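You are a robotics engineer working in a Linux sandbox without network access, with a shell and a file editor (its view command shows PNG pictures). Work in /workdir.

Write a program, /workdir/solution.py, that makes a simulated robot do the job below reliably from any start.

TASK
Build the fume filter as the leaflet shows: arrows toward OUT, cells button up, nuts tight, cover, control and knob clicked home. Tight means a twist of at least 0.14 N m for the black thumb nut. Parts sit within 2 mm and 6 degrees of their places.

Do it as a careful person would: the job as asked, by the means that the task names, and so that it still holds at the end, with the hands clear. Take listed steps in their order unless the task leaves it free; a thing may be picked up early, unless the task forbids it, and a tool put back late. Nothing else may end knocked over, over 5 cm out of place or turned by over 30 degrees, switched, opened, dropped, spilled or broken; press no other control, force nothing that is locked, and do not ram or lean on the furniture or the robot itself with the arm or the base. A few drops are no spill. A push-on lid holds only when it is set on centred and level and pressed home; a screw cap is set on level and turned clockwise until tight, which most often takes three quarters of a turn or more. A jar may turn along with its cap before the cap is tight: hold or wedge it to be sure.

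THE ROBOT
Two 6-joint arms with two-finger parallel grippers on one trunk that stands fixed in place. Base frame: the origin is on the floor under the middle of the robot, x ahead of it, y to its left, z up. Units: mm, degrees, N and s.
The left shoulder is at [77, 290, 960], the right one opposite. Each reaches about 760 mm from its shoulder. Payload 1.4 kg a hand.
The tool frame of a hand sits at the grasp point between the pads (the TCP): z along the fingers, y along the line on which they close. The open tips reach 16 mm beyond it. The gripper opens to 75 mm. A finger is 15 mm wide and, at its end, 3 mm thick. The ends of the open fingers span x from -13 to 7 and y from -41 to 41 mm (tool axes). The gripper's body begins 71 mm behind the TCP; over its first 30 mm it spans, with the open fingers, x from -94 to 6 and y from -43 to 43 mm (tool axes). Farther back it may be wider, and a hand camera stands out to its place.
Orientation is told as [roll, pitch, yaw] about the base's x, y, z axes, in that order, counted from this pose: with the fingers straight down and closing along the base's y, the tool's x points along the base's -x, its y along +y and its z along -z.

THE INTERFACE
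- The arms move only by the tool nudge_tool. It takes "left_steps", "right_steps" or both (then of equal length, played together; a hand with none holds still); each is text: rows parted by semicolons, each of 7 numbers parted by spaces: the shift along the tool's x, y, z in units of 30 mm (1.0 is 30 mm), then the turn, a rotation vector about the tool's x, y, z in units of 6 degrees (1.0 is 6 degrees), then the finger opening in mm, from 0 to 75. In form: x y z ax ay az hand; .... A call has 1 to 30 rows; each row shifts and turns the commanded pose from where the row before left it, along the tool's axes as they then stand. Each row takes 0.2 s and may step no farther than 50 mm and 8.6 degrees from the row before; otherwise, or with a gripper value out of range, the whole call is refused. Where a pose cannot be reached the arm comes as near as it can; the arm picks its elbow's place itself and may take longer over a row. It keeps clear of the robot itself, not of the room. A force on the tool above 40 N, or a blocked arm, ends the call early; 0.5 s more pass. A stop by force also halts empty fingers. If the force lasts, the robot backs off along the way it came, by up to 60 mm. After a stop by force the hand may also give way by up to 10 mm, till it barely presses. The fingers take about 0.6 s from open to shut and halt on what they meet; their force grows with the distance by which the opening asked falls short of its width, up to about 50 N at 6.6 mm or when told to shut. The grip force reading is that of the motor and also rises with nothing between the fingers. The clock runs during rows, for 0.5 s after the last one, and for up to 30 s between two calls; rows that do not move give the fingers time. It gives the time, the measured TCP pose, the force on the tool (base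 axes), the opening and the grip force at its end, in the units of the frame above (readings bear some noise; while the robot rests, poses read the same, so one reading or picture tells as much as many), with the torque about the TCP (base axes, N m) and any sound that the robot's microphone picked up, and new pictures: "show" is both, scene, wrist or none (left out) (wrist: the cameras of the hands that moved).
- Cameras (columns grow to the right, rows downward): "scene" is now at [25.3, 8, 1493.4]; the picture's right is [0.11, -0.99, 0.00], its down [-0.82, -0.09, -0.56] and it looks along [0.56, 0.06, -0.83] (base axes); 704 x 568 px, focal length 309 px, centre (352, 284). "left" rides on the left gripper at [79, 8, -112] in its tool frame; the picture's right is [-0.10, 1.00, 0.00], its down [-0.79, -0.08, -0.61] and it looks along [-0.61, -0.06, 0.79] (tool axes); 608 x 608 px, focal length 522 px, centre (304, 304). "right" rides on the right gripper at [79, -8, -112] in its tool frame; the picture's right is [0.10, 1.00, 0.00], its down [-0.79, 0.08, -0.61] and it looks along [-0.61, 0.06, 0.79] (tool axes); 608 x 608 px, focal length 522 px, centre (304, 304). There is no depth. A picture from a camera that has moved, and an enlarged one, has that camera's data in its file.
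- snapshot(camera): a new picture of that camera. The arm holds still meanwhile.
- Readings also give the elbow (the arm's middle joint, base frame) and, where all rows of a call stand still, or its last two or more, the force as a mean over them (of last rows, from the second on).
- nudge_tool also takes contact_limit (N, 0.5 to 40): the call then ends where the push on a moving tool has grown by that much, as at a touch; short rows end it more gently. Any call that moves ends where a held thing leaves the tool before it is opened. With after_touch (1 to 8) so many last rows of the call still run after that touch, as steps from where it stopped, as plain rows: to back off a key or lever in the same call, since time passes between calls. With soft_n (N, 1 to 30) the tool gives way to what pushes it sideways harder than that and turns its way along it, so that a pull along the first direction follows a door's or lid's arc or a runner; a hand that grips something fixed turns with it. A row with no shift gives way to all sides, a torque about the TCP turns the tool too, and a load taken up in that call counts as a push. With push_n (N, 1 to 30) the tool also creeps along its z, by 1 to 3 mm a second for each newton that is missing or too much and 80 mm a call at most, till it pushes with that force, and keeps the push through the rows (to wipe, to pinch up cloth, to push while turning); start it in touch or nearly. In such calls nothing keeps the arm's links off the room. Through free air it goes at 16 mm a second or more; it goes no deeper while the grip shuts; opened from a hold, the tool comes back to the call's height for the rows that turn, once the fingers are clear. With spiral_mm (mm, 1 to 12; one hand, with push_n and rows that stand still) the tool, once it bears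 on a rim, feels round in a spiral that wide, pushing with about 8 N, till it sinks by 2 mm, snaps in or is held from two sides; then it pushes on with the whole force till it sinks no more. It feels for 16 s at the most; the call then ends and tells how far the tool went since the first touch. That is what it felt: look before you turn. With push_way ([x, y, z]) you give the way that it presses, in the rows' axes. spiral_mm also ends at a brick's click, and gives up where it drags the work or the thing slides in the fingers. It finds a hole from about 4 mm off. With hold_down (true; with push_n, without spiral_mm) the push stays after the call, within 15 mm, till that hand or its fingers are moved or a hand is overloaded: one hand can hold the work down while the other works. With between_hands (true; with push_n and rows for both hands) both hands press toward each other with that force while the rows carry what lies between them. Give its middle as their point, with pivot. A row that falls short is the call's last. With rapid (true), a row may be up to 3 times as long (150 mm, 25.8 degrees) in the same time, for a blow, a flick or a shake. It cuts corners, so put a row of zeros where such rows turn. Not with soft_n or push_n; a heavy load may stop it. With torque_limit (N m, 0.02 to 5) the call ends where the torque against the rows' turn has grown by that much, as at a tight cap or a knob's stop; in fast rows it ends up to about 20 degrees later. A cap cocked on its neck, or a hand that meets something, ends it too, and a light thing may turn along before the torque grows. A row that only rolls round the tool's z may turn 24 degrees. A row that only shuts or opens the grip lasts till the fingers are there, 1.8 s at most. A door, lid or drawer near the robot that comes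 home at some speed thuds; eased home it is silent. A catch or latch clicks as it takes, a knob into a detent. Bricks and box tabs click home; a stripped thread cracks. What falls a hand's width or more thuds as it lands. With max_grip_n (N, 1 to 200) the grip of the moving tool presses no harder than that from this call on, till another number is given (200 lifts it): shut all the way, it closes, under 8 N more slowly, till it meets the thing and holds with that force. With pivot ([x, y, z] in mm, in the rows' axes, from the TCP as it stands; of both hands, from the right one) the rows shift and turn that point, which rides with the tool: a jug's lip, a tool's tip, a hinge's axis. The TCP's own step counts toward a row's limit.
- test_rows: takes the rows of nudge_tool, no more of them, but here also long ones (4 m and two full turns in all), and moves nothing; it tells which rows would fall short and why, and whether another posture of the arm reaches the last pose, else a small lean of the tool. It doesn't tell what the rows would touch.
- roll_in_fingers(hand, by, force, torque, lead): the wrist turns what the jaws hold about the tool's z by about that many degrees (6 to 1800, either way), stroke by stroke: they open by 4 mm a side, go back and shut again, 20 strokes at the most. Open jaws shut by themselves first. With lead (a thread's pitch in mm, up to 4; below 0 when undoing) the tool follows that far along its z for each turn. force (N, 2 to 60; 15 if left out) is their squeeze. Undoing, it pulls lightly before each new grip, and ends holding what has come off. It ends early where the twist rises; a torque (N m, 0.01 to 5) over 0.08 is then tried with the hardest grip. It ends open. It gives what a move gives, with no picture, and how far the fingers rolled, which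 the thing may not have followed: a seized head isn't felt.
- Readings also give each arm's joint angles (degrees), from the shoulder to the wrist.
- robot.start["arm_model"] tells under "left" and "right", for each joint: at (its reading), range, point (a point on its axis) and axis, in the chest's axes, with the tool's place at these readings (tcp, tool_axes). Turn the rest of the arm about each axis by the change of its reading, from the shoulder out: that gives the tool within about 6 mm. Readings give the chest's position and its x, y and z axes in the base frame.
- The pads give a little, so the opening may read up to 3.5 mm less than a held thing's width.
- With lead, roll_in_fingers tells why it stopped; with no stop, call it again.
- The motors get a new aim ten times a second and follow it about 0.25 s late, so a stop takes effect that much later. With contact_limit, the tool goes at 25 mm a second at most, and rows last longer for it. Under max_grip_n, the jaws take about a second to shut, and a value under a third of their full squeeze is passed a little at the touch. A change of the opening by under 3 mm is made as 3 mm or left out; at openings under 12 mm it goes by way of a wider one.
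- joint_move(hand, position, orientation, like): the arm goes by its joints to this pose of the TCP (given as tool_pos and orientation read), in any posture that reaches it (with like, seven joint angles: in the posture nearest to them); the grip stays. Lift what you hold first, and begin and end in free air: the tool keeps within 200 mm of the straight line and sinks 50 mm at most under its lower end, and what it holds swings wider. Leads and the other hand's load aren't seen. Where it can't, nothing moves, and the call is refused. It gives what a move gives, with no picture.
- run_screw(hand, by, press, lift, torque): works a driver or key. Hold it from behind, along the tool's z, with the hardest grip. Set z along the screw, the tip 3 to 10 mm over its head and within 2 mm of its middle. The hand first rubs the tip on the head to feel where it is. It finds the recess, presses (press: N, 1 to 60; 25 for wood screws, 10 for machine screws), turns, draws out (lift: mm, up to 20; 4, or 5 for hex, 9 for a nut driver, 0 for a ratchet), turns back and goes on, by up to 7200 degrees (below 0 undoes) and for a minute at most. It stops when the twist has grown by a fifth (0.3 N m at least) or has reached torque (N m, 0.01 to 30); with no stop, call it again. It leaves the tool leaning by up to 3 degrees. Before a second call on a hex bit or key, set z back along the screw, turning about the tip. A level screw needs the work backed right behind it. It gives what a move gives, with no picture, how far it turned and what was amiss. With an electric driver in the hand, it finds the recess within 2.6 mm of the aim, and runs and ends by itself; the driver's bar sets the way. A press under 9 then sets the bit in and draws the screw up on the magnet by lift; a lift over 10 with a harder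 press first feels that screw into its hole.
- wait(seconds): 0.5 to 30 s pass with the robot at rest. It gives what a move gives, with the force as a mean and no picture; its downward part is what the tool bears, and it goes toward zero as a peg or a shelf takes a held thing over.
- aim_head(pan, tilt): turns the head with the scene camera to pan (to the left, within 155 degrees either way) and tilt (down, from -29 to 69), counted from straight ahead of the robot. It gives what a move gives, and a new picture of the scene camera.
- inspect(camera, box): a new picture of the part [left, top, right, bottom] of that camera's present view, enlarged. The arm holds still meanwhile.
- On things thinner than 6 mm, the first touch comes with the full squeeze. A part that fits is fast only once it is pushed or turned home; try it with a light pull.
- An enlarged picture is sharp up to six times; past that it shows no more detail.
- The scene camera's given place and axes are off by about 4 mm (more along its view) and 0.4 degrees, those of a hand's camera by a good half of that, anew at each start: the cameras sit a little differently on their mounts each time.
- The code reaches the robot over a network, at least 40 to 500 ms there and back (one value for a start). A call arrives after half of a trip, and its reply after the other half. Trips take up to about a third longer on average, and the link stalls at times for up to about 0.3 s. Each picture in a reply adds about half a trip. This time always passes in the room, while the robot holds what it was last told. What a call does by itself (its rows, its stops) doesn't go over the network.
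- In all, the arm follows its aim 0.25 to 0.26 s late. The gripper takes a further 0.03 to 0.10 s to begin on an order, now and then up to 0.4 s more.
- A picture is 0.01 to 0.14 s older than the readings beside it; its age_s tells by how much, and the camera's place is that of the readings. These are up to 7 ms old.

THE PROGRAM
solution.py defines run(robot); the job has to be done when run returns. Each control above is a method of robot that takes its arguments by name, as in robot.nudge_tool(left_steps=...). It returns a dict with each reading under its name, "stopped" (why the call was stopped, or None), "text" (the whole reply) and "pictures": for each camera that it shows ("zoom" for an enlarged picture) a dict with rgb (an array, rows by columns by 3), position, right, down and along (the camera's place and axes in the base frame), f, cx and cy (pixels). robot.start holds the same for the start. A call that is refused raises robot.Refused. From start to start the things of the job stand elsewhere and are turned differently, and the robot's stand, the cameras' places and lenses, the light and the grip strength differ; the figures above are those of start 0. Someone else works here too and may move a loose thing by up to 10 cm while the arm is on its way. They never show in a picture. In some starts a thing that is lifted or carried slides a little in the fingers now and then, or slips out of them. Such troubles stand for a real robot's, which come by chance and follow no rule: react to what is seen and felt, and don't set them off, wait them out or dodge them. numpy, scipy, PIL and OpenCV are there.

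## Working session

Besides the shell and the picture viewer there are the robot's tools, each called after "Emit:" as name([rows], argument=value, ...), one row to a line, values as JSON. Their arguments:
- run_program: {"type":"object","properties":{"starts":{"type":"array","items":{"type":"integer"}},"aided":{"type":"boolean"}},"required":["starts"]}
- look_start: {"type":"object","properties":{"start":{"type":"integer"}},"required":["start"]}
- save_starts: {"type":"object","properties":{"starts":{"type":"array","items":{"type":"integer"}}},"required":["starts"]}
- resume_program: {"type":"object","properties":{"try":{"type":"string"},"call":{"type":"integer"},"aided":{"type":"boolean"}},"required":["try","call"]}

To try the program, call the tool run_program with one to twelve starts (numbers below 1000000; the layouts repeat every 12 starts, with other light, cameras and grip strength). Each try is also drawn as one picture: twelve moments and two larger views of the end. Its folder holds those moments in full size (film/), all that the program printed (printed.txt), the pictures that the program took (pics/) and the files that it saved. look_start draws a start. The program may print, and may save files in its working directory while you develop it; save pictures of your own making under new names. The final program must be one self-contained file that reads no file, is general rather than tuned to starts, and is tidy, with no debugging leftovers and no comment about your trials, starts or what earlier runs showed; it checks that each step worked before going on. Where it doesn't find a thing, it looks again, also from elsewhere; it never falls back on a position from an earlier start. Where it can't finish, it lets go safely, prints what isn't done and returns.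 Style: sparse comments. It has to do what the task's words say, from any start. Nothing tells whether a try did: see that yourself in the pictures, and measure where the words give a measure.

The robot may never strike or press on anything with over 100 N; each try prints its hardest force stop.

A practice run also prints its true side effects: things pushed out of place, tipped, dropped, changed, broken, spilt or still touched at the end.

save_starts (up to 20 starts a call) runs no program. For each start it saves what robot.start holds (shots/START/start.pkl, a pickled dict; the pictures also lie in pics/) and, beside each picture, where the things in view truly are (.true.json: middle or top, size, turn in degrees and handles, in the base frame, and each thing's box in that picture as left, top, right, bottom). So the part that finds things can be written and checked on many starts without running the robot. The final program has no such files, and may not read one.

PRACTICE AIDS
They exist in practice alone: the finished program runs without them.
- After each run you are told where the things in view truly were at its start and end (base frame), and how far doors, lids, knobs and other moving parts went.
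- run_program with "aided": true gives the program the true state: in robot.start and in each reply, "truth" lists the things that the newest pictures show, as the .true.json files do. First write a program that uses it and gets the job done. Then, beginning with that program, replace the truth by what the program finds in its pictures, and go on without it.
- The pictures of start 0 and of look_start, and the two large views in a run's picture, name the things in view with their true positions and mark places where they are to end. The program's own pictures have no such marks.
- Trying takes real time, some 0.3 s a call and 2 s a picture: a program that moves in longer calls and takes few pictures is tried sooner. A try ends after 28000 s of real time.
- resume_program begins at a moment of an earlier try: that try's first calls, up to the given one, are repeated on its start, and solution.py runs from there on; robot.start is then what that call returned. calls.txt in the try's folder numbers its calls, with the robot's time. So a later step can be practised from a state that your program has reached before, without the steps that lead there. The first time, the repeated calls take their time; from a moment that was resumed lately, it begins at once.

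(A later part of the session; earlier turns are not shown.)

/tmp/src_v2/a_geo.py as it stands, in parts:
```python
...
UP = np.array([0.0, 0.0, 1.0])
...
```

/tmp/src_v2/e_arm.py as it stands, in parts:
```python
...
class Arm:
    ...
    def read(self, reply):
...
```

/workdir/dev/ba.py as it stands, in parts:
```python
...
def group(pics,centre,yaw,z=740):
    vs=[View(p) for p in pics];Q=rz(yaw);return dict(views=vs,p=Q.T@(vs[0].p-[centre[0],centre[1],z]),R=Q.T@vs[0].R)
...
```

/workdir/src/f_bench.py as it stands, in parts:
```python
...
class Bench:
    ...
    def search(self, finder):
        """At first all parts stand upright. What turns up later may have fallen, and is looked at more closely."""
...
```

Emit:
run_program(starts=[180,184,185,189], aided=true)

```text
start 180: the program ran to its end; ended at 5622 s after 2824 calls; force stops 0; side effects: none; picture: runs/053_start180/film.png
truly, at the start (base frame, mm): filter base middle [560.0, -7.0, 780.0], turned -68.0 degrees; filter grille middle [443.0, 383.0, 765.0], turned -81.0 degrees; dust filter middle [397.0, 202.0, 765.0], turned -67.0 degrees; pleated filter middle [569.0, 238.0, 765.0], turned -84.0 degrees; carbon cartridge middle [483.0, 264.0, 765.0], turned -98.0 degrees; carbon cartridge middle [561.0, 144.0, 765.0], turned -89.0 degrees; filter grille middle [691.0, 122.0, 765.0], turned -123.0 degrees; filter hood middle [627.0, -223.0, 764.0], turned -95.0 degrees; damper ring middle [512.0, -137.0, 744.0], turned -92.0 degrees; battery cell middle [508.0, 199.0, 758.0], turned -125.0 degrees; damper ring middle [515.0, -175.0, 744.0], turned -91.0 degrees; battery cell middle [376.0, 69.0, 758.0], turned -62.0 degrees; black thumb nut middle [442.0, -256.0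, 747.0], turned -81.0 degrees; black thumb nut middle [557.0, -337.0, 747.0], turned -113.0 degrees; cell cover middle [431.0, -197.0, 752.0], turned -59.0 degrees; speed control middle [411.0, -72.0, 755.0], turned -115.0 degrees
truly, at the end (base frame, mm): filter base middle [437.0, -68.0, 780.0], turned -136.0 degrees; filter grille middle [524.0, -23.0, 749.0], turned 44.0 degrees; dust filter middle [476.0, -45.0, 771.0], turned -136.0 degrees; pleated filter middle [463.0, -63.0, 779.0], turned -136.0 degrees; carbon cartridge middle [443.0, -76.0, 771.0], turned -136.0 degrees; carbon cartridge middle [430.0, -89.0, 771.0], turned -136.0 degrees; filter fan middle [414.0, -103.0, 771.0], turned -137.0 degrees; filter grille middle [401.0, -116.0, 771.0], turned -136.0 degrees; filter hood middle [627.0, -223.0, 764.0], turned -95.0 degrees; damper ring middle [428.0, -205.0, 744.0], turned -153.0 degrees; battery cell middle [448.0, 10.0, 770.0], turned -56.0 degrees; damper ring middle [515.0, -175.0, 744.0], turned -91.0 degrees; black thumb nut middle [442.0, -256.0, 747.0], turned -81.0 degrees; black thumb nut middle [557.0, -337.0, 747.0], turned -113.0 degrees; cell cover middle [431.0, -7.0, 781.0], turned 45.0 degrees; speed control middle [429.0, 140.0, 755.0], turned -119.0 degrees
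gave up pleated filter the grille cannot be reached
gave up grille the grille cannot be reached
gave up cell the cell is not where it was
gave up cell cover no cell cover is to be seen

start 184: the program ran to its end; ended at 6152 s after 3452 calls; force stops 0; side effects: none; picture: runs/053_start184/film.png
truly, at the start (base frame, mm): filter base middle [594.0, 56.0, 780.0], turned -97.0 degrees; filter grille middle [531.0, 347.0, 765.0], turned -98.0 degrees; dust filter middle [450.0, 196.0, 765.0], turned -66.0 degrees; pleated filter middle [496.0, 443.0, 765.0], turned -59.0 degrees; carbon cartridge middle [459.0, 316.0, 765.0], turned -94.0 degrees; carbon cartridge middle [561.0, 201.0, 765.0], turned -118.0 degrees; filter fan middle [676.0, 247.0, 765.0], turned -85.0 degrees; filter grille middle [606.0, 326.0, 765.0], turned -72.0 degrees; filter hood middle [646.0, -138.0, 764.0], turned -64.0 degrees; damper ring middle [485.0, -123.0, 744.0], turned -105.0 degrees; battery cell middle [368.0, 94.0, 758.0], turned -114.0 degrees; damper ring middle [527.0, -125.0, 744.0], turned -98.0 degrees; battery cell middle [475.0, 134.0, 758.0], turned -121.0 degrees; black thumb nut middle [521.0, -217.0, 747.0], turned -60.0 degrees; black thumb nut middle [571.0, -297.0, 747.0], turned -91.0 degrees; cell cover middle [451.0, -276.0, 752.0], turned -88.0 degrees
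truly, at the end (base frame, mm): filter base middle [333.0, -262.0, 781.0], turned 130.0 degrees; filter grille middle [366.0, -312.0, 786.0], turned 129.0 degrees; dust filter middle [357.0, -301.0, 782.0], turned 130.0 degrees; pleated filter middle [343.0, -285.0, 776.0], turned 130.0 degrees; carbon cartridge middle [329.0, -268.0, 770.0], turned 130.0 degrees; carbon cartridge middle [317.0, -254.0, 765.0], turned 130.0 degrees; filter fan middle [304.0, -239.0, 759.0], turned 130.0 degrees; filter grille middle [444.0, 272.0, 765.0], turned -93.0 degrees; filter hood middle [596.0, 123.0, 764.0], turned -64.0 degrees; damper ring middle [476.0, -355.0, 744.0], turned -135.0 degrees; battery cell middle [371.0, -260.0, 785.0], turned -126.0 degrees; battery cell middle [388.0, -251.0, 787.0], turned -147.0 degrees; black thumb nut middle [521.0, -217.0, 747.0], turned -60.0 degrees; black thumb nut middle [571.0, -297.0, 747.0], turned -91.0 degrees; cell cover middle [444.0, 167.0, 752.0], turned -6.0 degrees; speed knob middle [461.0, -190.0, 747.0], turned -92.0 degrees
gave up grille the grille is not where it was
gave up cell no cell is to be seen
gave up cell cover the grille cannot be brought to its place

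start 185: the program ran to its end; ended at 5115 s after 2961 calls; force stops 1, the hardest at 116 N; side effects: none; picture: runs/053_start185/film.png
truly, at the start (base frame, mm): filter base middle [555.0, 21.0, 780.0], turned -59.0 degrees; dust filter middle [414.0, 207.0, 765.0], turned -108.0 degrees; pleated filter middle [658.0, 330.0, 765.0], turned -87.0 degrees; carbon cartridge middle [455.0, 289.0, 765.0], turned -56.0 degrees; carbon cartridge middle [560.0, 242.0, 765.0], turned -96.0 degrees; filter fan middle [666.0, 181.0, 765.0], turned -74.0 degrees; filter grille middle [735.0, 252.0, 765.0], turned -65.0 degrees; filter hood middle [692.0, -213.0, 764.0], turned -94.0 degrees; battery cell middle [557.0, 156.0, 758.0], turned -57.0 degrees; battery cell middle [473.0, 159.0, 758.0], turned -120.0 degrees; black thumb nut middle [576.0, -280.0, 747.0], turned -65.0 degrees; black thumb nut middle [398.0, -313.0, 747.0], turned -65.0 degrees; cell cover middle [469.0, -318.0, 752.0], turned -77.0 degrees; speed control middle [385.0, -71.0, 755.0], turned -99.0 degrees; speed knob middle [375.0, -17.0, 747.0], turned -112.0 degrees
truly, at the end (base frame, mm): filter base middle [426.0, -42.0, 780.0], turned -149.0 degrees; filter grille middle [380.0, -80.0, 771.0], turned -149.0 degrees; dust filter middle [469.0, -27.0, 771.0], turned -149.0 degrees; pleated filter middle [451.0, -38.0, 771.0], turned -149.0 degrees; carbon cartridge middle [405.0, -64.0, 779.0], turned -143.0 degrees; carbon cartridge middle [431.0, -50.0, 771.0], turned -149.0 degrees; filter fan middle [439.0, 371.0, 765.0], turned -85.0 degrees; filter grille middle [482.0, -19.0, 771.0], turned 31.0 degrees; filter hood middle [692.0, -213.0, 764.0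], turned -94.0 degrees; battery cell middle [557.0, 156.0, 758.0], turned -57.0 degrees; damper ring middle [575.0, -174.0, 744.0], turned -72.0 degrees; battery cell middle [473.0, 159.0, 758.0], turned -120.0 degrees; black thumb nut middle [576.0, -280.0, 747.0], turned -65.0 degrees; black thumb nut middle [398.0, -313.0, 747.0], turned -65.0 degrees; cell cover middle [469.0, -318.0, 752.0], turned -77.0 degrees; speed control middle [427.0, 103.0, 755.0], turned -32.0 degrees
gave up carbon cartridge the carbon cartridge is not where it was
gave up fan the hand does not come to its place

start 189: the program ran to its end; ended at 4335 s after 2577 calls; force stops 0; side effects: none; picture: runs/053_start189/film.png
truly, at the start (base frame, mm): filter base middle [564.0, -13.0, 780.0], turned -79.0 degrees; filter grille middle [572.0, 229.0, 765.0], turned -93.0 degrees; dust filter middle [529.0, 110.0, 765.0], turned -122.0 degrees; pleated filter middle [559.0, 384.0, 765.0], turned -127.0 degrees; carbon cartridge middle [503.0, 275.0, 765.0], turned -57.0 degrees; carbon cartridge middle [638.0, 205.0, 765.0], turned -102.0 degrees; filter fan middle [595.0, 285.0, 765.0], turned -65.0 degrees; filter grille middle [604.0, 135.0, 765.0], turned -75.0 degrees; filter hood middle [672.0, -253.0, 764.0], turned -104.0 degrees; damper ring middle [457.0, -102.0, 744.0], turned -85.0 degrees; battery cell middle [498.0, 163.0, 758.0], turned -64.0 degrees; damper ring middle [501.0, -153.0, 744.0], turned -73.0 degrees; battery cell middle [377.0, -43.0, 758.0], turned -95.0 degrees; black thumb nut middle [575.0, -185.0, 747.0], turned -97.0 degrees; black thumb nut middle [570.0, -286.0, 747.0], turned -112.0 degrees; cell cover middle [477.0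, -301.0, 752.0], turned -74.0 degrees
truly, at the end (base frame, mm): filter base middle [415.0, -42.0, 780.0], turned -147.0 degrees; filter grille middle [470.0, -18.0, 771.0], turned -147.0 degrees; dust filter middle [457.0, -26.0, 771.0], turned -147.0 degrees; pleated filter middle [439.0, -38.0, 771.0], turned -147.0 degrees; carbon cartridge middle [420.0, -51.0, 771.0], turned -147.0 degrees; carbon cartridge middle [430.0, 120.0, 765.0], turned -116.0 degrees; filter fan middle [595.0, 285.0, 765.0], turned -65.0 degrees; filter grille middle [370.0, -83.0, 771.0], turned -147.0 degrees; filter hood middle [672.0, -253.0, 764.0], turned -104.0 degrees; damper ring middle [516.0, -225.0, 744.0], turned -25.0 degrees; battery cell middle [498.0, 163.0, 758.0], turned -64.0 degrees; damper ring middle [501.0, -153.0, 744.0], turned -73.0 degrees; battery cell middle [395.0, -176.0, 758.0], turned -124.0 degrees; black thumb nut middle [575.0, -185.0, 747.0], turned -97.0 degrees; black thumb nut middle [570.0, -286.0, 747.0], turned -112.0 degrees; cell cover middle [477.0, -301.0, 752.0], turned -74.0 degrees
gave up carbon cartridge the hand does not come to its place
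```

```bash
cd /workdir; cat > dev/t_drop.py <<'EOF'
import glob,re,sys
for f in sorted(glob.glob(f'runs/{sys.argv[1]}_start*/log.txt')):
    L=open(f).read().split('\n'); print('==',f[5:-8])
    idx=[i for i,l in enumerate(L) if ' DROP ' in l]+[len(L)]
    for a,b in zip(idx,idx[1:]):
        w=L[a].split(); out=['%s %s %s'%(w[0],w[3],w[4][:5])]; tilted=False; n=0
        for l in L[a+1:b]:
            if ' SEAT ' in l and len(out)==1:
                m=re.search(r'true \[([^\]]*)\].*tilt (\d+)',l); mine=re.findall(r'\[([^\]]*)\]',l)[1].split()
                out.append('true[%s] t%s mine[%s]'%(' '.join('%.0f'%float(v) for v in m.group(1).split()),m.group(2),' '.join('%.0f'%float(v) for v in mine)) if m else 'S?')
            elif 'TILTED' in l and not tilted: out.append(re.sub(r"filter |\.0|[',()]",'',l.split('TILTED')[1])[:70]); tilted=True
            elif 'CHANGED' in l: n+=1
            elif 'DONE' in l: out.append('OK@'+l.split()[0]); break
            elif 'GAVE UP' in l: out.append('FAIL@'+l.split()[0]); break
        print('  ',' '.join(out)[:180],'ch',n)
EOF
python dev/t_drop.py 053; grep -n -B8 "passed its limit" runs/053_start185/log.txt | cut -c1-190
```

```text
== 053_start180
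   189 swing grill true[-59 11 40] t30 mine[0 -0 2 -0 -1 -0] OK@195 ch 0
   476 fall pleat true[-20 10 40] t33 mine[0 -0 -2 -0 1 -1]  [grille [-62 11 40] 31 pleated filter [-20 10 40] 33] FAIL@509 ch 1
   564 swing carbo true[2 11 40] t32 mine[-1 3 11 -42 6 -4]  [grille [-62 12 40] 31 pleated filter [-22 12 40] 30 carbon cartridge OK@777 ch 7
   810 swing carbo true[17 12 40] t31 mine[-2 0 10 -31 -1 4]  [grille [-63 12 40] 33 pleated filter [-23 14 39] 28 carbon cartridge OK@861 ch 0
   941 swing fan true[41 11 40] t33 mine[-0 1 12 -48 0 -0]  [grille [-64 13 40] 33 pleated filter [-23 14 39] 28 fan [41 11 40] 3 OK@1248 ch 3
   1281 fall cell true[-29 -47 24] t0 mine[0 0 -0 0 0 -0] OK@1289 ch 0
   1312 fall cell true[-61 -48 29] t61 mine[2 -2 19 0 -1 0]  [grille [-64 13 40] 33 pleated filter [-23 14 39] 28 battery cell [-6 FAIL@1681 ch 10
   1717 fall cell true[-36 -49 42] t21 mine[-0 -1 5 1 -1 -1]  [grille [-93 27 9] 93 pleated filter [-22 14 39] 28 battery cell [-63 FAIL@2820 ch 10
== 053_start184
   161 swing grill true[-59 8 40] t30 mine[0 -0 3 -0 -0 -0] OK@167 ch 0
   205 swing grill true[59 12 41] t42 mine[-1 -10 19 49 1 1]  [grille [-59 8 40] 30 grille [59 12 41] 42] FAIL@560 ch 10
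   673 fall grill true[-62 10 40] t35 mine[-2 -0 9 35 -1 -2]  [grille [-62 10 40] 35 grille [-68 91 25] 90] OK@750 ch 0
   769 fall dust true[-44 10 31] t0 mine[0 -0 0 -0 0 0] OK@777 ch 0
   797 fall pleat true[-22 10 31] t0 mine[-0 -0 0 -0 -0 -0] OK@807 ch 0
   946 swing fan true[40 11 40] t34 mine[0 5 9 -48 -0 -1]  [fan [41 11 40] 34 grille [-68 91 25] 90] OK@1239 ch 3
   1258 fall cell true[-35 -46 29] t70 mine[0 0 21 2 -12 3]  [grille [-68 91 25] 90 battery cell [-35 -46 29] 70] OK@1471 ch 1
   2186 fall cell true[-1 -91 12] t180 mine[0 0 -12 -1 0 -0]  [grille [-68 88 25] 90 battery cell [-37 -28 29] 90] FAIL@3448 ch 5
== 053_start185
   200 swing grill true[-61 10 40] t32 mine[-2 3 13 -38 3 -4]  [grille [-61 10 40] 32] OK@374 ch 1
   560 swing grill true[58 11 40] t57 mine[0 -0 13 -0 -2 1]  [grille [-92 33 16] 120 grille [58 11 40] 60] OK@787 ch 1
   917 swing grill true[56 9 41] t141 mine[-2 -4 10 46 -0 5]  [grille [55 9 41] 141 grille [-59 10 31] 90] OK@1019 ch 0
   1100 fall pleat true[-20 10 50] t7 mine[2 -1 19 2 -6 -4]  [grille [60 11 31] 90 pleated filter [-21 10 50] 7 grille [-59 9 31]  OK@1164 ch 0
   1260 swing carbo true[20 13 40] t37 mine[-0 -0 5 0 0 -0]  [grille [59 10 31] 90 carbon cartridge [37 11 39] 59 grille [-60 9 31 FAIL@1596 ch 10
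== 053_start189
   282 swing dust true[-45 9 31] t0 mine[-0 -0 -1 -0 0 -0] OK@288 ch 0
   316 swing pleat true[-23 11 40] t30 mine[1 0 12 -26 -1 -4]  [pleated filter [-23 11 40] 30] OK@378 ch 0
   400 fall carbo true[8 11 47] t17 mine[0 10 2 -23 1 -2]  [carbon cartridge [7 11 47] 17] FAIL@2542 ch 10
570-1288  2079  landed [ 2.1 -0.5 -4.9 -0.  -0.3  0.1] 1.22
571-1292  2086   settle [-1.7 -0.5 -1.5] 1.07 [ 0.2 -0.1  0.7 -0.6  0.1  0.1] [47. 41. 86. 23. 89. -2.]
572-1296  2092   settle [ 0.7 -0.4  0.5] 0.39 [-0.1 -0.1  0.1 -0.2 -0.1  0.1] [46. 41. 85. 23. 89. -3.]
573-1297  2092   look l [ 0.1  0.1 -0.1 -0.   0.   0. ] base:0.68 hood:0.57[-2.  -0.   0.  -0.1 -0.1 -0.7] cell:0.89 plea:0.75 dust:0.83 carb:0.66[ 0.  -0.9  0.1  3.8 -0.1 -0. ] carb:0.82 kn
574-1297  2092  landed [ 1.5 -0.6  0.3 -0.3 -0.   0.1] 0.89
575-1300  2097    press 5.00 [-2.   1.4 -1.1] [-0.14, 0.37, 9.22]
576-1301  2099    press 10.00 [-3.1  2.6 -2.3] [0.56, -0.41, 13.3]
577-1302  2100    press 15.00 [-15.1  15.1 -13.4] [-0.32, 0.55, 17.5]
578:1303  2101    > nudge_tool stopped in row 2 (left hand): the force on the tool passed its limit at 116 N (the readings are from after the stop); the commanded pose is now the measured on
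```

```bash
cd /workdir; wc -l src/*.py; md5sum solution.py dev/final_v2.py; ls runs | tail -20
```

```text
   206 src/a_geo.py
   136 src/b_parts.py
   153 src/c_see.py
   144 src/d_find.py
   388 src/e_arm.py
   327 src/f_bench.py
   230 src/g_plan.py
   446 src/h_job.py
  2030 total
61a1a942a8973d58fe02235b1a03b1aa  solution.py
e4756587b20b83a947c1463d01d125a1  dev/final_v2.py
050_start1014
050_start1015
050_start1016
050_start1017
051_start1018
051_start1019
051_start1020
051_start1021
051_start1022
051_start1023
052_start168
052_start170
052_start171
052_start173
052_start176
052_start177
053_start180
053_start184
053_start185
053_start189
```

```bash
cd /workdir; cat src/h_job.py
```

```text
# ---------------------------------------------------------------- handling

def astray(A, B, point, slack):
    """How far a point that rides with the hand at A is to the side of its place at B, in shares of the slack
    along and across the fingers' pads."""
    d, across = apply(A, point) - apply(B, point), B[:3, 1]
    return np.hypot(d @ np.cross(UP, across) / slack[0], d @ across / slack[1])


class Handler(Planner):
    def __init__(self, robot):
        super().__init__(robot)
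        self.doubts, self.mishaps = [], (Changed, robot.Refused, ValueError)

    def hover(self, arm, T):
        """Goes to the nearest free place behind T, from where the camera looks at it."""
        arm.travel(T @ shift(0, 0, max(self.floor - arm.lowest(T), 0) / T[2, 2]), self.floor)

    def settle(self, arm, goal, point, slack, tries=5):
        """Comes down on goal from free air, again and again till the point lands within the slack."""
        for k in range(tries):
            drop = max(self.floor - arm.lowest(goal), 24)
            if k or norm(arm.hand.T[:2, 3] - goal[:2, 3]) > 15:
                arm.travel(goal, self.floor, 4)
            arm.come_down(goal, drop)
            dbg.say('  settle', apply(arm.hand.T, point) - apply(goal, point), astray(arm.hand.T, goal, point, slack), arm.q - arm.joints(goal), arm.q.round(0))  #D
            if astray(arm.hand.T, goal, point, slack) < 1 + 0.15 * k:
                return True
        return False

    def land(self, arm, target, goal, point, slack, close=False):
        """Comes down on goal(), which the looks keep putting right, till a look finds the point within the slack."""
        for k in range(5):
            self.settle(arm, goal(), point(), slack)
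            self.look(arm, target, apply(arm.hand.T, point()) if close else None)
            miss = offset(goal(), arm.hand.T)
            dbg.say(' landed', miss, astray(arm.hand.T, goal(), point(), slack))  #D
            if astray(arm.hand.T, goal(), point(), slack) < 1.2 + 0.2 * k and norm(miss[3:]) < 2 + 0.5 * k:
                return
            arm.travel(goal(), self.floor, 4)
        raise Changed('the hand does not come to its place')

    def take(self, part, plan):
        arm, grasp = plan.arm, plan.grasp
        self.turn_to(arm, plan.opening)

        def goal(lift=0):
            return raised(part.world @ grasp.T, lift)

        self.balked.append(goal())
        for _ in range(3):
            before = arm.joints(goal())
            self.hover(arm, goal())
            self.look(arm, part)
            if abs(arm.joints(goal()) - before).max() < 1.5:
                break
        clear = apply(part.world, part.shape.corners)[:, 2].max() + 5 - arm.lowest(goal())
        self.land(arm, part, lambda: goal(clear), lambda: (0, 0, TIP), (2 if part.kind.is_round else 3.5, 1.8))
        if not arm.sink_to(goal()[2, 3], 2):
            raise Changed(f'the fingers do not get down beside the {part.kind.name}')
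        dbg.say(' take', part.kind.name, offset(goal(), arm.hand.T))  #D
        arm.grip(0, part.kind.squeeze)
        dbg.say(' gap', arm.gap, grasp.width, arm.reply[arm.side + '_gripper_force'])  #D
        if not grasp.width - 4.5 < arm.gap < grasp.width + 2.5:
            arm.grip(plan.opening)
            raise Changed(f'the {part.kind.name} was not gripped')
        self.balked.pop()
        part.attach(arm.hand)
        arm.load, arm.held, arm.origin, part.seat, part.vouched = part, arm.gap, arm.hand.T, None, False
        part.T[1, 3] = inv(grasp.T)[1, 3]

    def let_go(self, arm, opening, parent=None):
        part, arm.load = arm.load, None
        part.attach(parent)
        arm.grip(opening)
        if arm.gap < arm.opening - 1:  # fingers that are wedged between the neighbours would lift them
            arm.grip(max(arm.gap - 3, arm.held + 1.5))
        return part

    def put_down(self, arm, T, opening):
        part = arm.load
        self.hover(arm, T @ inv(part.T))
        self.settle(arm, raised(T @ inv(part.T), 10), (0, 0, TIP), (6, 6))
        free = arm.push()
        for _ in range(5):
            if not arm.sink_to(arm.hand.T[2, 3] - 6, 3, 4) or arm.push() > free + 4:
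                break
        arm.bear(arm.q, part.world[:3, 3], 0)
        self.let_go(arm, opening)
        part.T = settled(part.kind, part.T, self.level)
        self.hover(arm, arm.hand.T)

    def unload(self, arm):
        """Sets whatever the hand holds on the nearest free place."""
        part, grasp = arm.load, Grasp(inv(arm.load.T), arm.held + 1, 0)
        for tilt in (np.eye(4), inv(levelled(part.world)) @ part.world):
            options = [(rank + cost, T) for rank, T in self.places(part, turns=[tilt])
                       if (cost := strain(arm, T @ grasp.T)) is not None]
            for _, T in sorted(options, key=lambda o: o[0]):
                T = raised(T, self.level + 1 - arm.lowest(T @ grasp.T))
                if put := self.take_cost(arm, part, T, grasp):
                    return self.put_down(arm, T, put[1])
        self.put_down(arm, arm.origin @ part.T, grasp.width + 9)

    def relocate(self, part, plan):
        self.take(part, plan)
        self.hover(plan.arm, plan.T @ inv(part.T))
        self.look(plan.arm, part)
        self.put_down(plan.arm, plan.T, plan.release)
        self.look(plan.arm, part)

    def unblock(self, part, avoid=(), depth=0):
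        """Moves one of the parts that keep the hands from this one."""
        found, room = self.obstacles(part)
        if not found or depth > 2:
            raise Failed(f'the {part.kind.name} cannot be reached')
        self.move_aside(found, list(avoid) + room, depth + 1)

    def move_aside(self, parts, avoid, depth=0):
        plans = [(plan, p) for p in parts if (plan := self.detour(p, self.places(p, avoid)))]
        if not plans:
            return self.unblock(parts[0], avoid, depth)
        plan, part = min(plans, key=lambda o: o[0].cost)
        dbg.say('aside', part.kind.name, part.T[:3, 3], plan.T[:3, 3], plan.arm.side)  #D
        self.relocate(part, plan)

    def make_way(self, part):
        """For a part with no way to its seat: frees it, clears the base's surroundings, or brings it near."""
        if not (plan := self.detour(part, self.places(part))):
            return self.unblock(part)
        crowd = [p for p in self.loose() if p is not part and gap(p, self.base, 35) < 35]
        dbg.say('make way', part.kind.name, [p.kind.name for p in crowd])  #D
        if crowd and upness(part.kind, part.world) > 0.7:
            return self.move_aside(crowd, [Node(self.base.T, shape=APRON)])
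        self.relocate(part, plan)

    # the base

    def site(self):
        """A place for the base at the table's edge, where both hands reach it and an upright one reaches the posts."""
        for x in range(330, 430, 5):
            T = shift(x, -62, self.level) @ turn(2, -135)
            if self.room_at(apply(T, rect(150, 126, 0, r=6))).min() >= 5:
                break
        return T

    def track(self, site, n):
        x = offset(self.base.world, site)
        return [moved(self.base.world, x * np.repeat([t, t * t], 3)) for t in np.linspace(0, 1, n)]

    def bring_base(self):
        """Drags the base to its site, as long as its posts are free to be gripped."""
        site, posts = self.site(), [(0, CHANNEL + y, 0) for y in (POST, -POST)]
        for _ in range(0 if any(p.kind is HOOD and p.parent for p in self.parts) else 2):
            if norm(apply(self.base.T, posts) - apply(site, posts), axis=1).max() > 18:
                self.drag(site)

    def drag(self, site):
        way = [Node(T, shape=PLINTH) for T in self.track(site, 11)]
        while blockers := [p for p in self.loose() if min(gap(p, n) for n in way[2:]) < 10 or gap(p, way[-1]) < 20]:
            self.move_aside(blockers, way)
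        best = None
        for _, arm, grasp in self.takes(self.base, self.base.T):
            costs = [strain(arm, n.T @ grasp.T) for n in way[::2]]
            if None not in costs and (take := self.take_cost(arm, self.base, self.base.T, grasp)):
                cost = grasp.cost + take[0] + max(costs)
                if best is None or cost < best.cost:
                    best = SimpleNamespace(cost=cost, arm=arm, grasp=grasp, opening=take[1])
        if best is None:
            return
        arm = best.arm
        dbg.say('drag', arm.side, best.cost, site[:3, 3])  #D
        self.take(self.base, best)
        try:
            arm.glide([arm.joints(T @ inv(self.base.T)) for T in self.track(site, 16)])
            short = np.clip(site[:2, 3] - self.base.world[:2, 3], -10, 10)  # by the give of the joints
            dbg.say('  short', short)  #D
            arm.glide([arm.joints(shift(*short * k, 0) @ site @ inv(self.base.T)) for k in (0.3, 0.6, 1)])
        finally:
            self.let_go(arm, best.opening)
            self.base.T = resting(BASE, turn(2, bearing(self.base.T[:3, 0])), *self.base.T[:2, 3], self.level)
        self.hover(arm, arm.hand.T)
        self.look(arm, self.base)

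    # seating

    def fetch(self):
        """Takes the next part with a grip that can seat it, setting it down once on the way if need be."""
        for _ in range(8):
            if self.stale or self.missed:
                self.survey()
            step = self.steps[0]
            if self.buried(step):
                raise Failed(f'the {step.kind.name} has come out from under the later parts')
            if not any(p.kind is step.kind and p.seat is None for p in self.parts) and not self.look_around(step.kind):
                raise Changed(f'no {step.kind.name} is to be seen')
            parts = [p for p in self.parts if p.kind is step.kind and p.parent and p.seat is None]
            parts = parts or self.loose(step.kind)
            upright = [p for p in parts if upness(p.kind, p.world) > 0.7]
            plans = [(plan.cost, plan, p) for p in upright if (plan := self.direct(p, p.world, step))]
            if not plans or min(o[0] for o in plans) > 7:
                plans += [(plan.cost + 1, plan, p) for p in upright if (plan := self.staging(p, step))]
            plans = plans or [(plan.cost, plan, p) for p in parts if p not in upright and (plan := self.righting(p))]
            if not plans:
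                self.make_way(parts[0])
                continue
            _, plan, part = min(plans, key=lambda o: o[0])
            dbg.say('fetch' if hasattr(plan, 'seat') else 'stage', part.kind.name, part.T[:3, 3], plan.arm.side, plan.cost, plan.grasp.width, angle((part.world @ plan.grasp.T)[:3, 2], -UP))  #D
            if hasattr(plan, 'seat'):
                self.take(part, plan)
                return step, part, plan
            self.relocate(part, plan)
        raise Failed(f'the {step.kind.name} cannot be brought to its place')

    def insert(self, arm, part, step, plan):
        """One try at bringing the held part down into its seat. Tells whether it is there."""
        def goal(lift=0):
            return raised(self.base.world @ plan.seat, lift) @ inv(part.T)

        def foot():
            return apply(part.T, (0, 0, part.shape.low[2] * plan.seat[2, 2]))

        def height():
            return arm.hand.T[2, 3] - goal(plan.lift)[2, 3]

        def aside():
            return norm(offset(self.base.world @ plan.seat, part.world)[:2])

        def rep(t): dbg.say('   ' + t, offset(self.base.world @ plan.seat, part.world), backward(arm.sign, arm.aim) - arm.q, arm.reply.get(arm.side + '_mean force'))  #D
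        self.hover(arm, goal())
        self.look(arm, part)
        if norm(offset(plan.grasp.T, inv(part.T))[3:]) > 15:
            raise Changed(f'the {part.kind.name} has swung in the fingers')
        slack = (1.4, 0.7) if part.kind in PANELS else (0.9, 0.9)
        self.land(arm, part, lambda: goal(step.entry + 4), foot, slack, close=True)
        if part.kind is NUT and any(step.covers(p.step) and not p.vouched for p in self.missed):
            raise Changed('the ring is not seen on its post')
        dbg.mark(self, 'lined')  #D
        stalled = np.inf
        while not arm.sink_to(goal(plan.lift)[2, 3], 1) and step.grip + 1.5 < height() < stalled - 2 and aside() < 6:
            if part.kind is RING:  # it swings in the fingers if it is pushed about
                raise Changed('the ring has caught on its stud')
            stalled = height()
            rep('stall')  #D
            arm.seek(3)
            rep('seek')  #D
        rep('down')  #D
        if aside() > 7:  # it has caught on an edge and swung in the fingers
            return False
        if plan.lift and height() < 3.5:
            if height() < -2:
                arm.rise(-height())
        elif height() + plan.lift > max(step.caught, step.grip + 3.5):
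            return False
        else:
            arm.press(lambda: part.world[:3, 3], 20 if step.clicks else 5, step.clicks)
        if part.kind is NUT or step.clicks and arm.clicked:
            return True
        view = self.look(arm, part, part.world[:3, 3])
        rep('seen')  #D
        if aside() > 4:
            raise Changed(f'the {part.kind.name} has slid down beside its guide')
        return self.height(view, part, plan.seat, self.parts + arm.body()) < step.caught

    def press_home(self, arm, part, step, R, force):
        """Presses on the part's top with the fingertips, beside a shaft or stud if it has one."""
        def top():
            middle, half = part.kind.handle
            return apply(part.world, middle) + half[2] * UP

        def goal(lift):
            return raised(frame(R, top()) @ shift(0, 0, -TIP), lift)

        arm.grip({CONTROL: 13, RING: 9}.get(part.kind, 0), 15)
        self.land(arm, part, lambda: goal(14), lambda: (0, 0, TIP), (2, 1.6))
        arm.sink_to(goal(-step.caught - 4)[2, 3], 1)
        arm.press(lambda: apply(arm.hand.T, (0, 0, TIP)), force, step.clicks)

    def set_in(self):
        """Brings the next part into its guide and lets go of it."""
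        self.bring_base()
        step, part, plan = self.fetch()
        arm = plan.arm
        arm.sounds = ''
        for _ in range(3):
            try:
                if self.insert(arm, part, step, plan):
                    break
            except self.mishaps:
                miss = offset(self.base.world @ plan.seat, part.world)
                if norm(miss[:2]) < 10 and (arm.slipped or arm.clicked) or norm(miss[:2]) < 4 and miss[2] < step.caught:
                    break
                raise
        else:
            raise Changed(f'the {part.kind.name} does not go in')
        self.let_go(arm, plan.grasp.width + 6, self.base)
        part.T = plan.seat
        return step, part, plan

    def secure(self, step, part, plan):
        """Looks at the part in its guide and presses it home if need be. Tells whether it is home."""
        arm, seat = plan.arm, plan.seat
        self.turn_to(arm, arm.opening)
        for presses in range(3):
            hand = self.base.world @ seat @ plan.grasp.T
            self.hover(arm, hand)
            view, others = self.look(arm, self.base), self.parts + arm.body()
            height = self.height(view, part, seat, others)
            dbg.seat(self, part, seat)  #D
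            silent = step.clicks and not arm.clicked
            if height < step.slack and not silent or height > step.caught + 2 or presses == 2:
                break
            self.press_home(arm, part, step, hand[:3, :3], 32 if step.clicks else (12, 25)[presses])
        if (silent or not step.clicks) and (height > step.slack or view.orient(part, others)):
            if view.support(part, others)[0] < 0.45:
                self.forget(part)
            self.stale = True
            dbg.say('NOT HOME', part.kind.name)  #D
            return False
        if silent:
            self.doubts.append(f'the {part.kind.name} is down, but no click was heard')
        part.step, part.seat, part.T = step, seat, seat
        return True

    def install(self):
        for _ in range(4):
            step, part, plan = self.attempt(self.set_in)
            if self.attempt(self.secure, step, part, plan):
                return part
        raise Failed(f'the {step.kind.name} does not stay in its place')

    def tighten(self, nut):
        """Runs the nut down in half turns, till it takes well over the twist asked for."""
        def centre():
            return apply(self.base.world, (*nut.seat[:2, 3], 70 + TIP))

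        def effort(arm):
            costs = [strain(arm, arm.upright(centre(), roll), lift) for roll, lift in ((95, 30), (0, 0), (-95, 0))]
            return np.inf if None in costs else sum(costs)

        if nut not in self.parts:
            return
        arm = min(self.arms, key=effort)
        if effort(arm) == np.inf:
            raise Failed('the nut is out of reach')
        self.turn_to(arm, 38)
        self.hover(arm, arm.upright(centre(), 95))
        self.look(arm, self.base)
        self.land(arm, self.base, lambda: raised(arm.upright(centre(), 95), 24), lambda: (0, 0, TIP), (2, 2))
        if not arm.sink_to(centre()[2], 2):
            raise Changed('the fingers do not get down beside the nut')
        for _ in range(22):
            arm.grip(0, 50)
            if abs(arm.gap - 21) > 2.5:
                raise Changed('the nut was not gripped')
            twist, angle_rolled = arm.wring(np.r_[centre()[:2], arm.hand.T[2, 3] - 3], -95, 0.24, bool(nut.twists))
            nut.seat = raised(nut.seat, max(NUT_HOME - nut.seat[2, 3], -angle_rolled / 360))
            nut.twists = nut.twists + [twist] if twist > 0.07 else []
            arm.grip(38)
            if twist > 0.2 or len(nut.twists) > 3:
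                break
            arm.unwind(centre(), 95)
            self.look(arm, self.base)
        if max(nut.twists, default=0) < 0.16:
            self.doubts.append('a thumb nut did not take the twist asked for')
        self.hover(arm, arm.hand.T)
        home = frame(nut.seat[:3, :3], (*nut.seat[:2, 3], NUT_HOME))
        if self.height(self.look(arm, self.base), nut, home, self.parts + arm.body()) > 2.5:
            self.doubts.append('a thumb nut is not seen down on its ring')
        nut.T, nut.seat, nut.tight = home, home, True
        dbg.seat(self, nut, nut.seat)  #D

    # the whole job

    def withdraw(self):
        """Empties the hands and takes them up."""
        for arm in self.arms:
            if arm.slipped:
                self.forget(arm.load)
                arm.load, arm.slipped = None, False
            if not arm.load and not arm.parked and arm.opening < arm.gap - 3:
                arm.relax()
                arm.grip(arm.gap + 8)
            if not arm.parked and arm.lowest(arm.hand.T) < self.floor - 4:
                arm.rise(self.floor - arm.lowest(arm.hand.T))
            if arm.load:
                self.unload(arm)

    def attempt(self, action, *arguments):
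        """Does the action, and starts it afresh after a look round whenever things are not as thought."""
        for k in range(10):
            try:
                if k:
                    self.withdraw()
                    self.survey()
                return action(*arguments)
            except self.mishaps as change:
                dbg.say('CHANGED', change if isinstance(change, Changed) else traceback.format_exc())  #D
                reason = change
        raise Failed(reason)

    def begin(self):
        for arm in self.arms:
            arm.wake()
        self.survey()

    def review(self):
        """A last look from the head: for parts left on the table, and at what shows of the filter."""
        self.missed = [p for p in self.parts if p.step]
        self.survey()
        shown = [p for p in self.parts if p.step and p.kind in (HOOD, COVER, KNOB, NUT)]
        self.doubts += [f'the {p.kind.name} is not seen in its place at the end' for p in self.unseen(shown)]

    def build(self):
        self.attempt(self.begin)
        while self.steps:
            part = self.install()
            if part.kind is NUT:
                self.attempt(self.tighten, part)
            if not self.steps:
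                self.attempt(self.review)

    def give_up(self):
        """Sets down what is held and clears the hands, as far as that can still be done."""
        for _ in range(3):
            try:
                self.withdraw()
                for arm in self.arms:
                    arm.park(self.floor)
                return
            except self.mishaps:
                continue


def run(robot):
    job = Handler(robot)
    try:
        job.build()
    except Exception as reason:
        print('Stopped:', reason)
        print('Not done:', ', '.join(step.kind.name for step in job.steps) or 'the last check')
        job.give_up()
    else:
        print('The filter is built.')
    for doubt in job.doubts:
        print('Unsure:', doubt)
```

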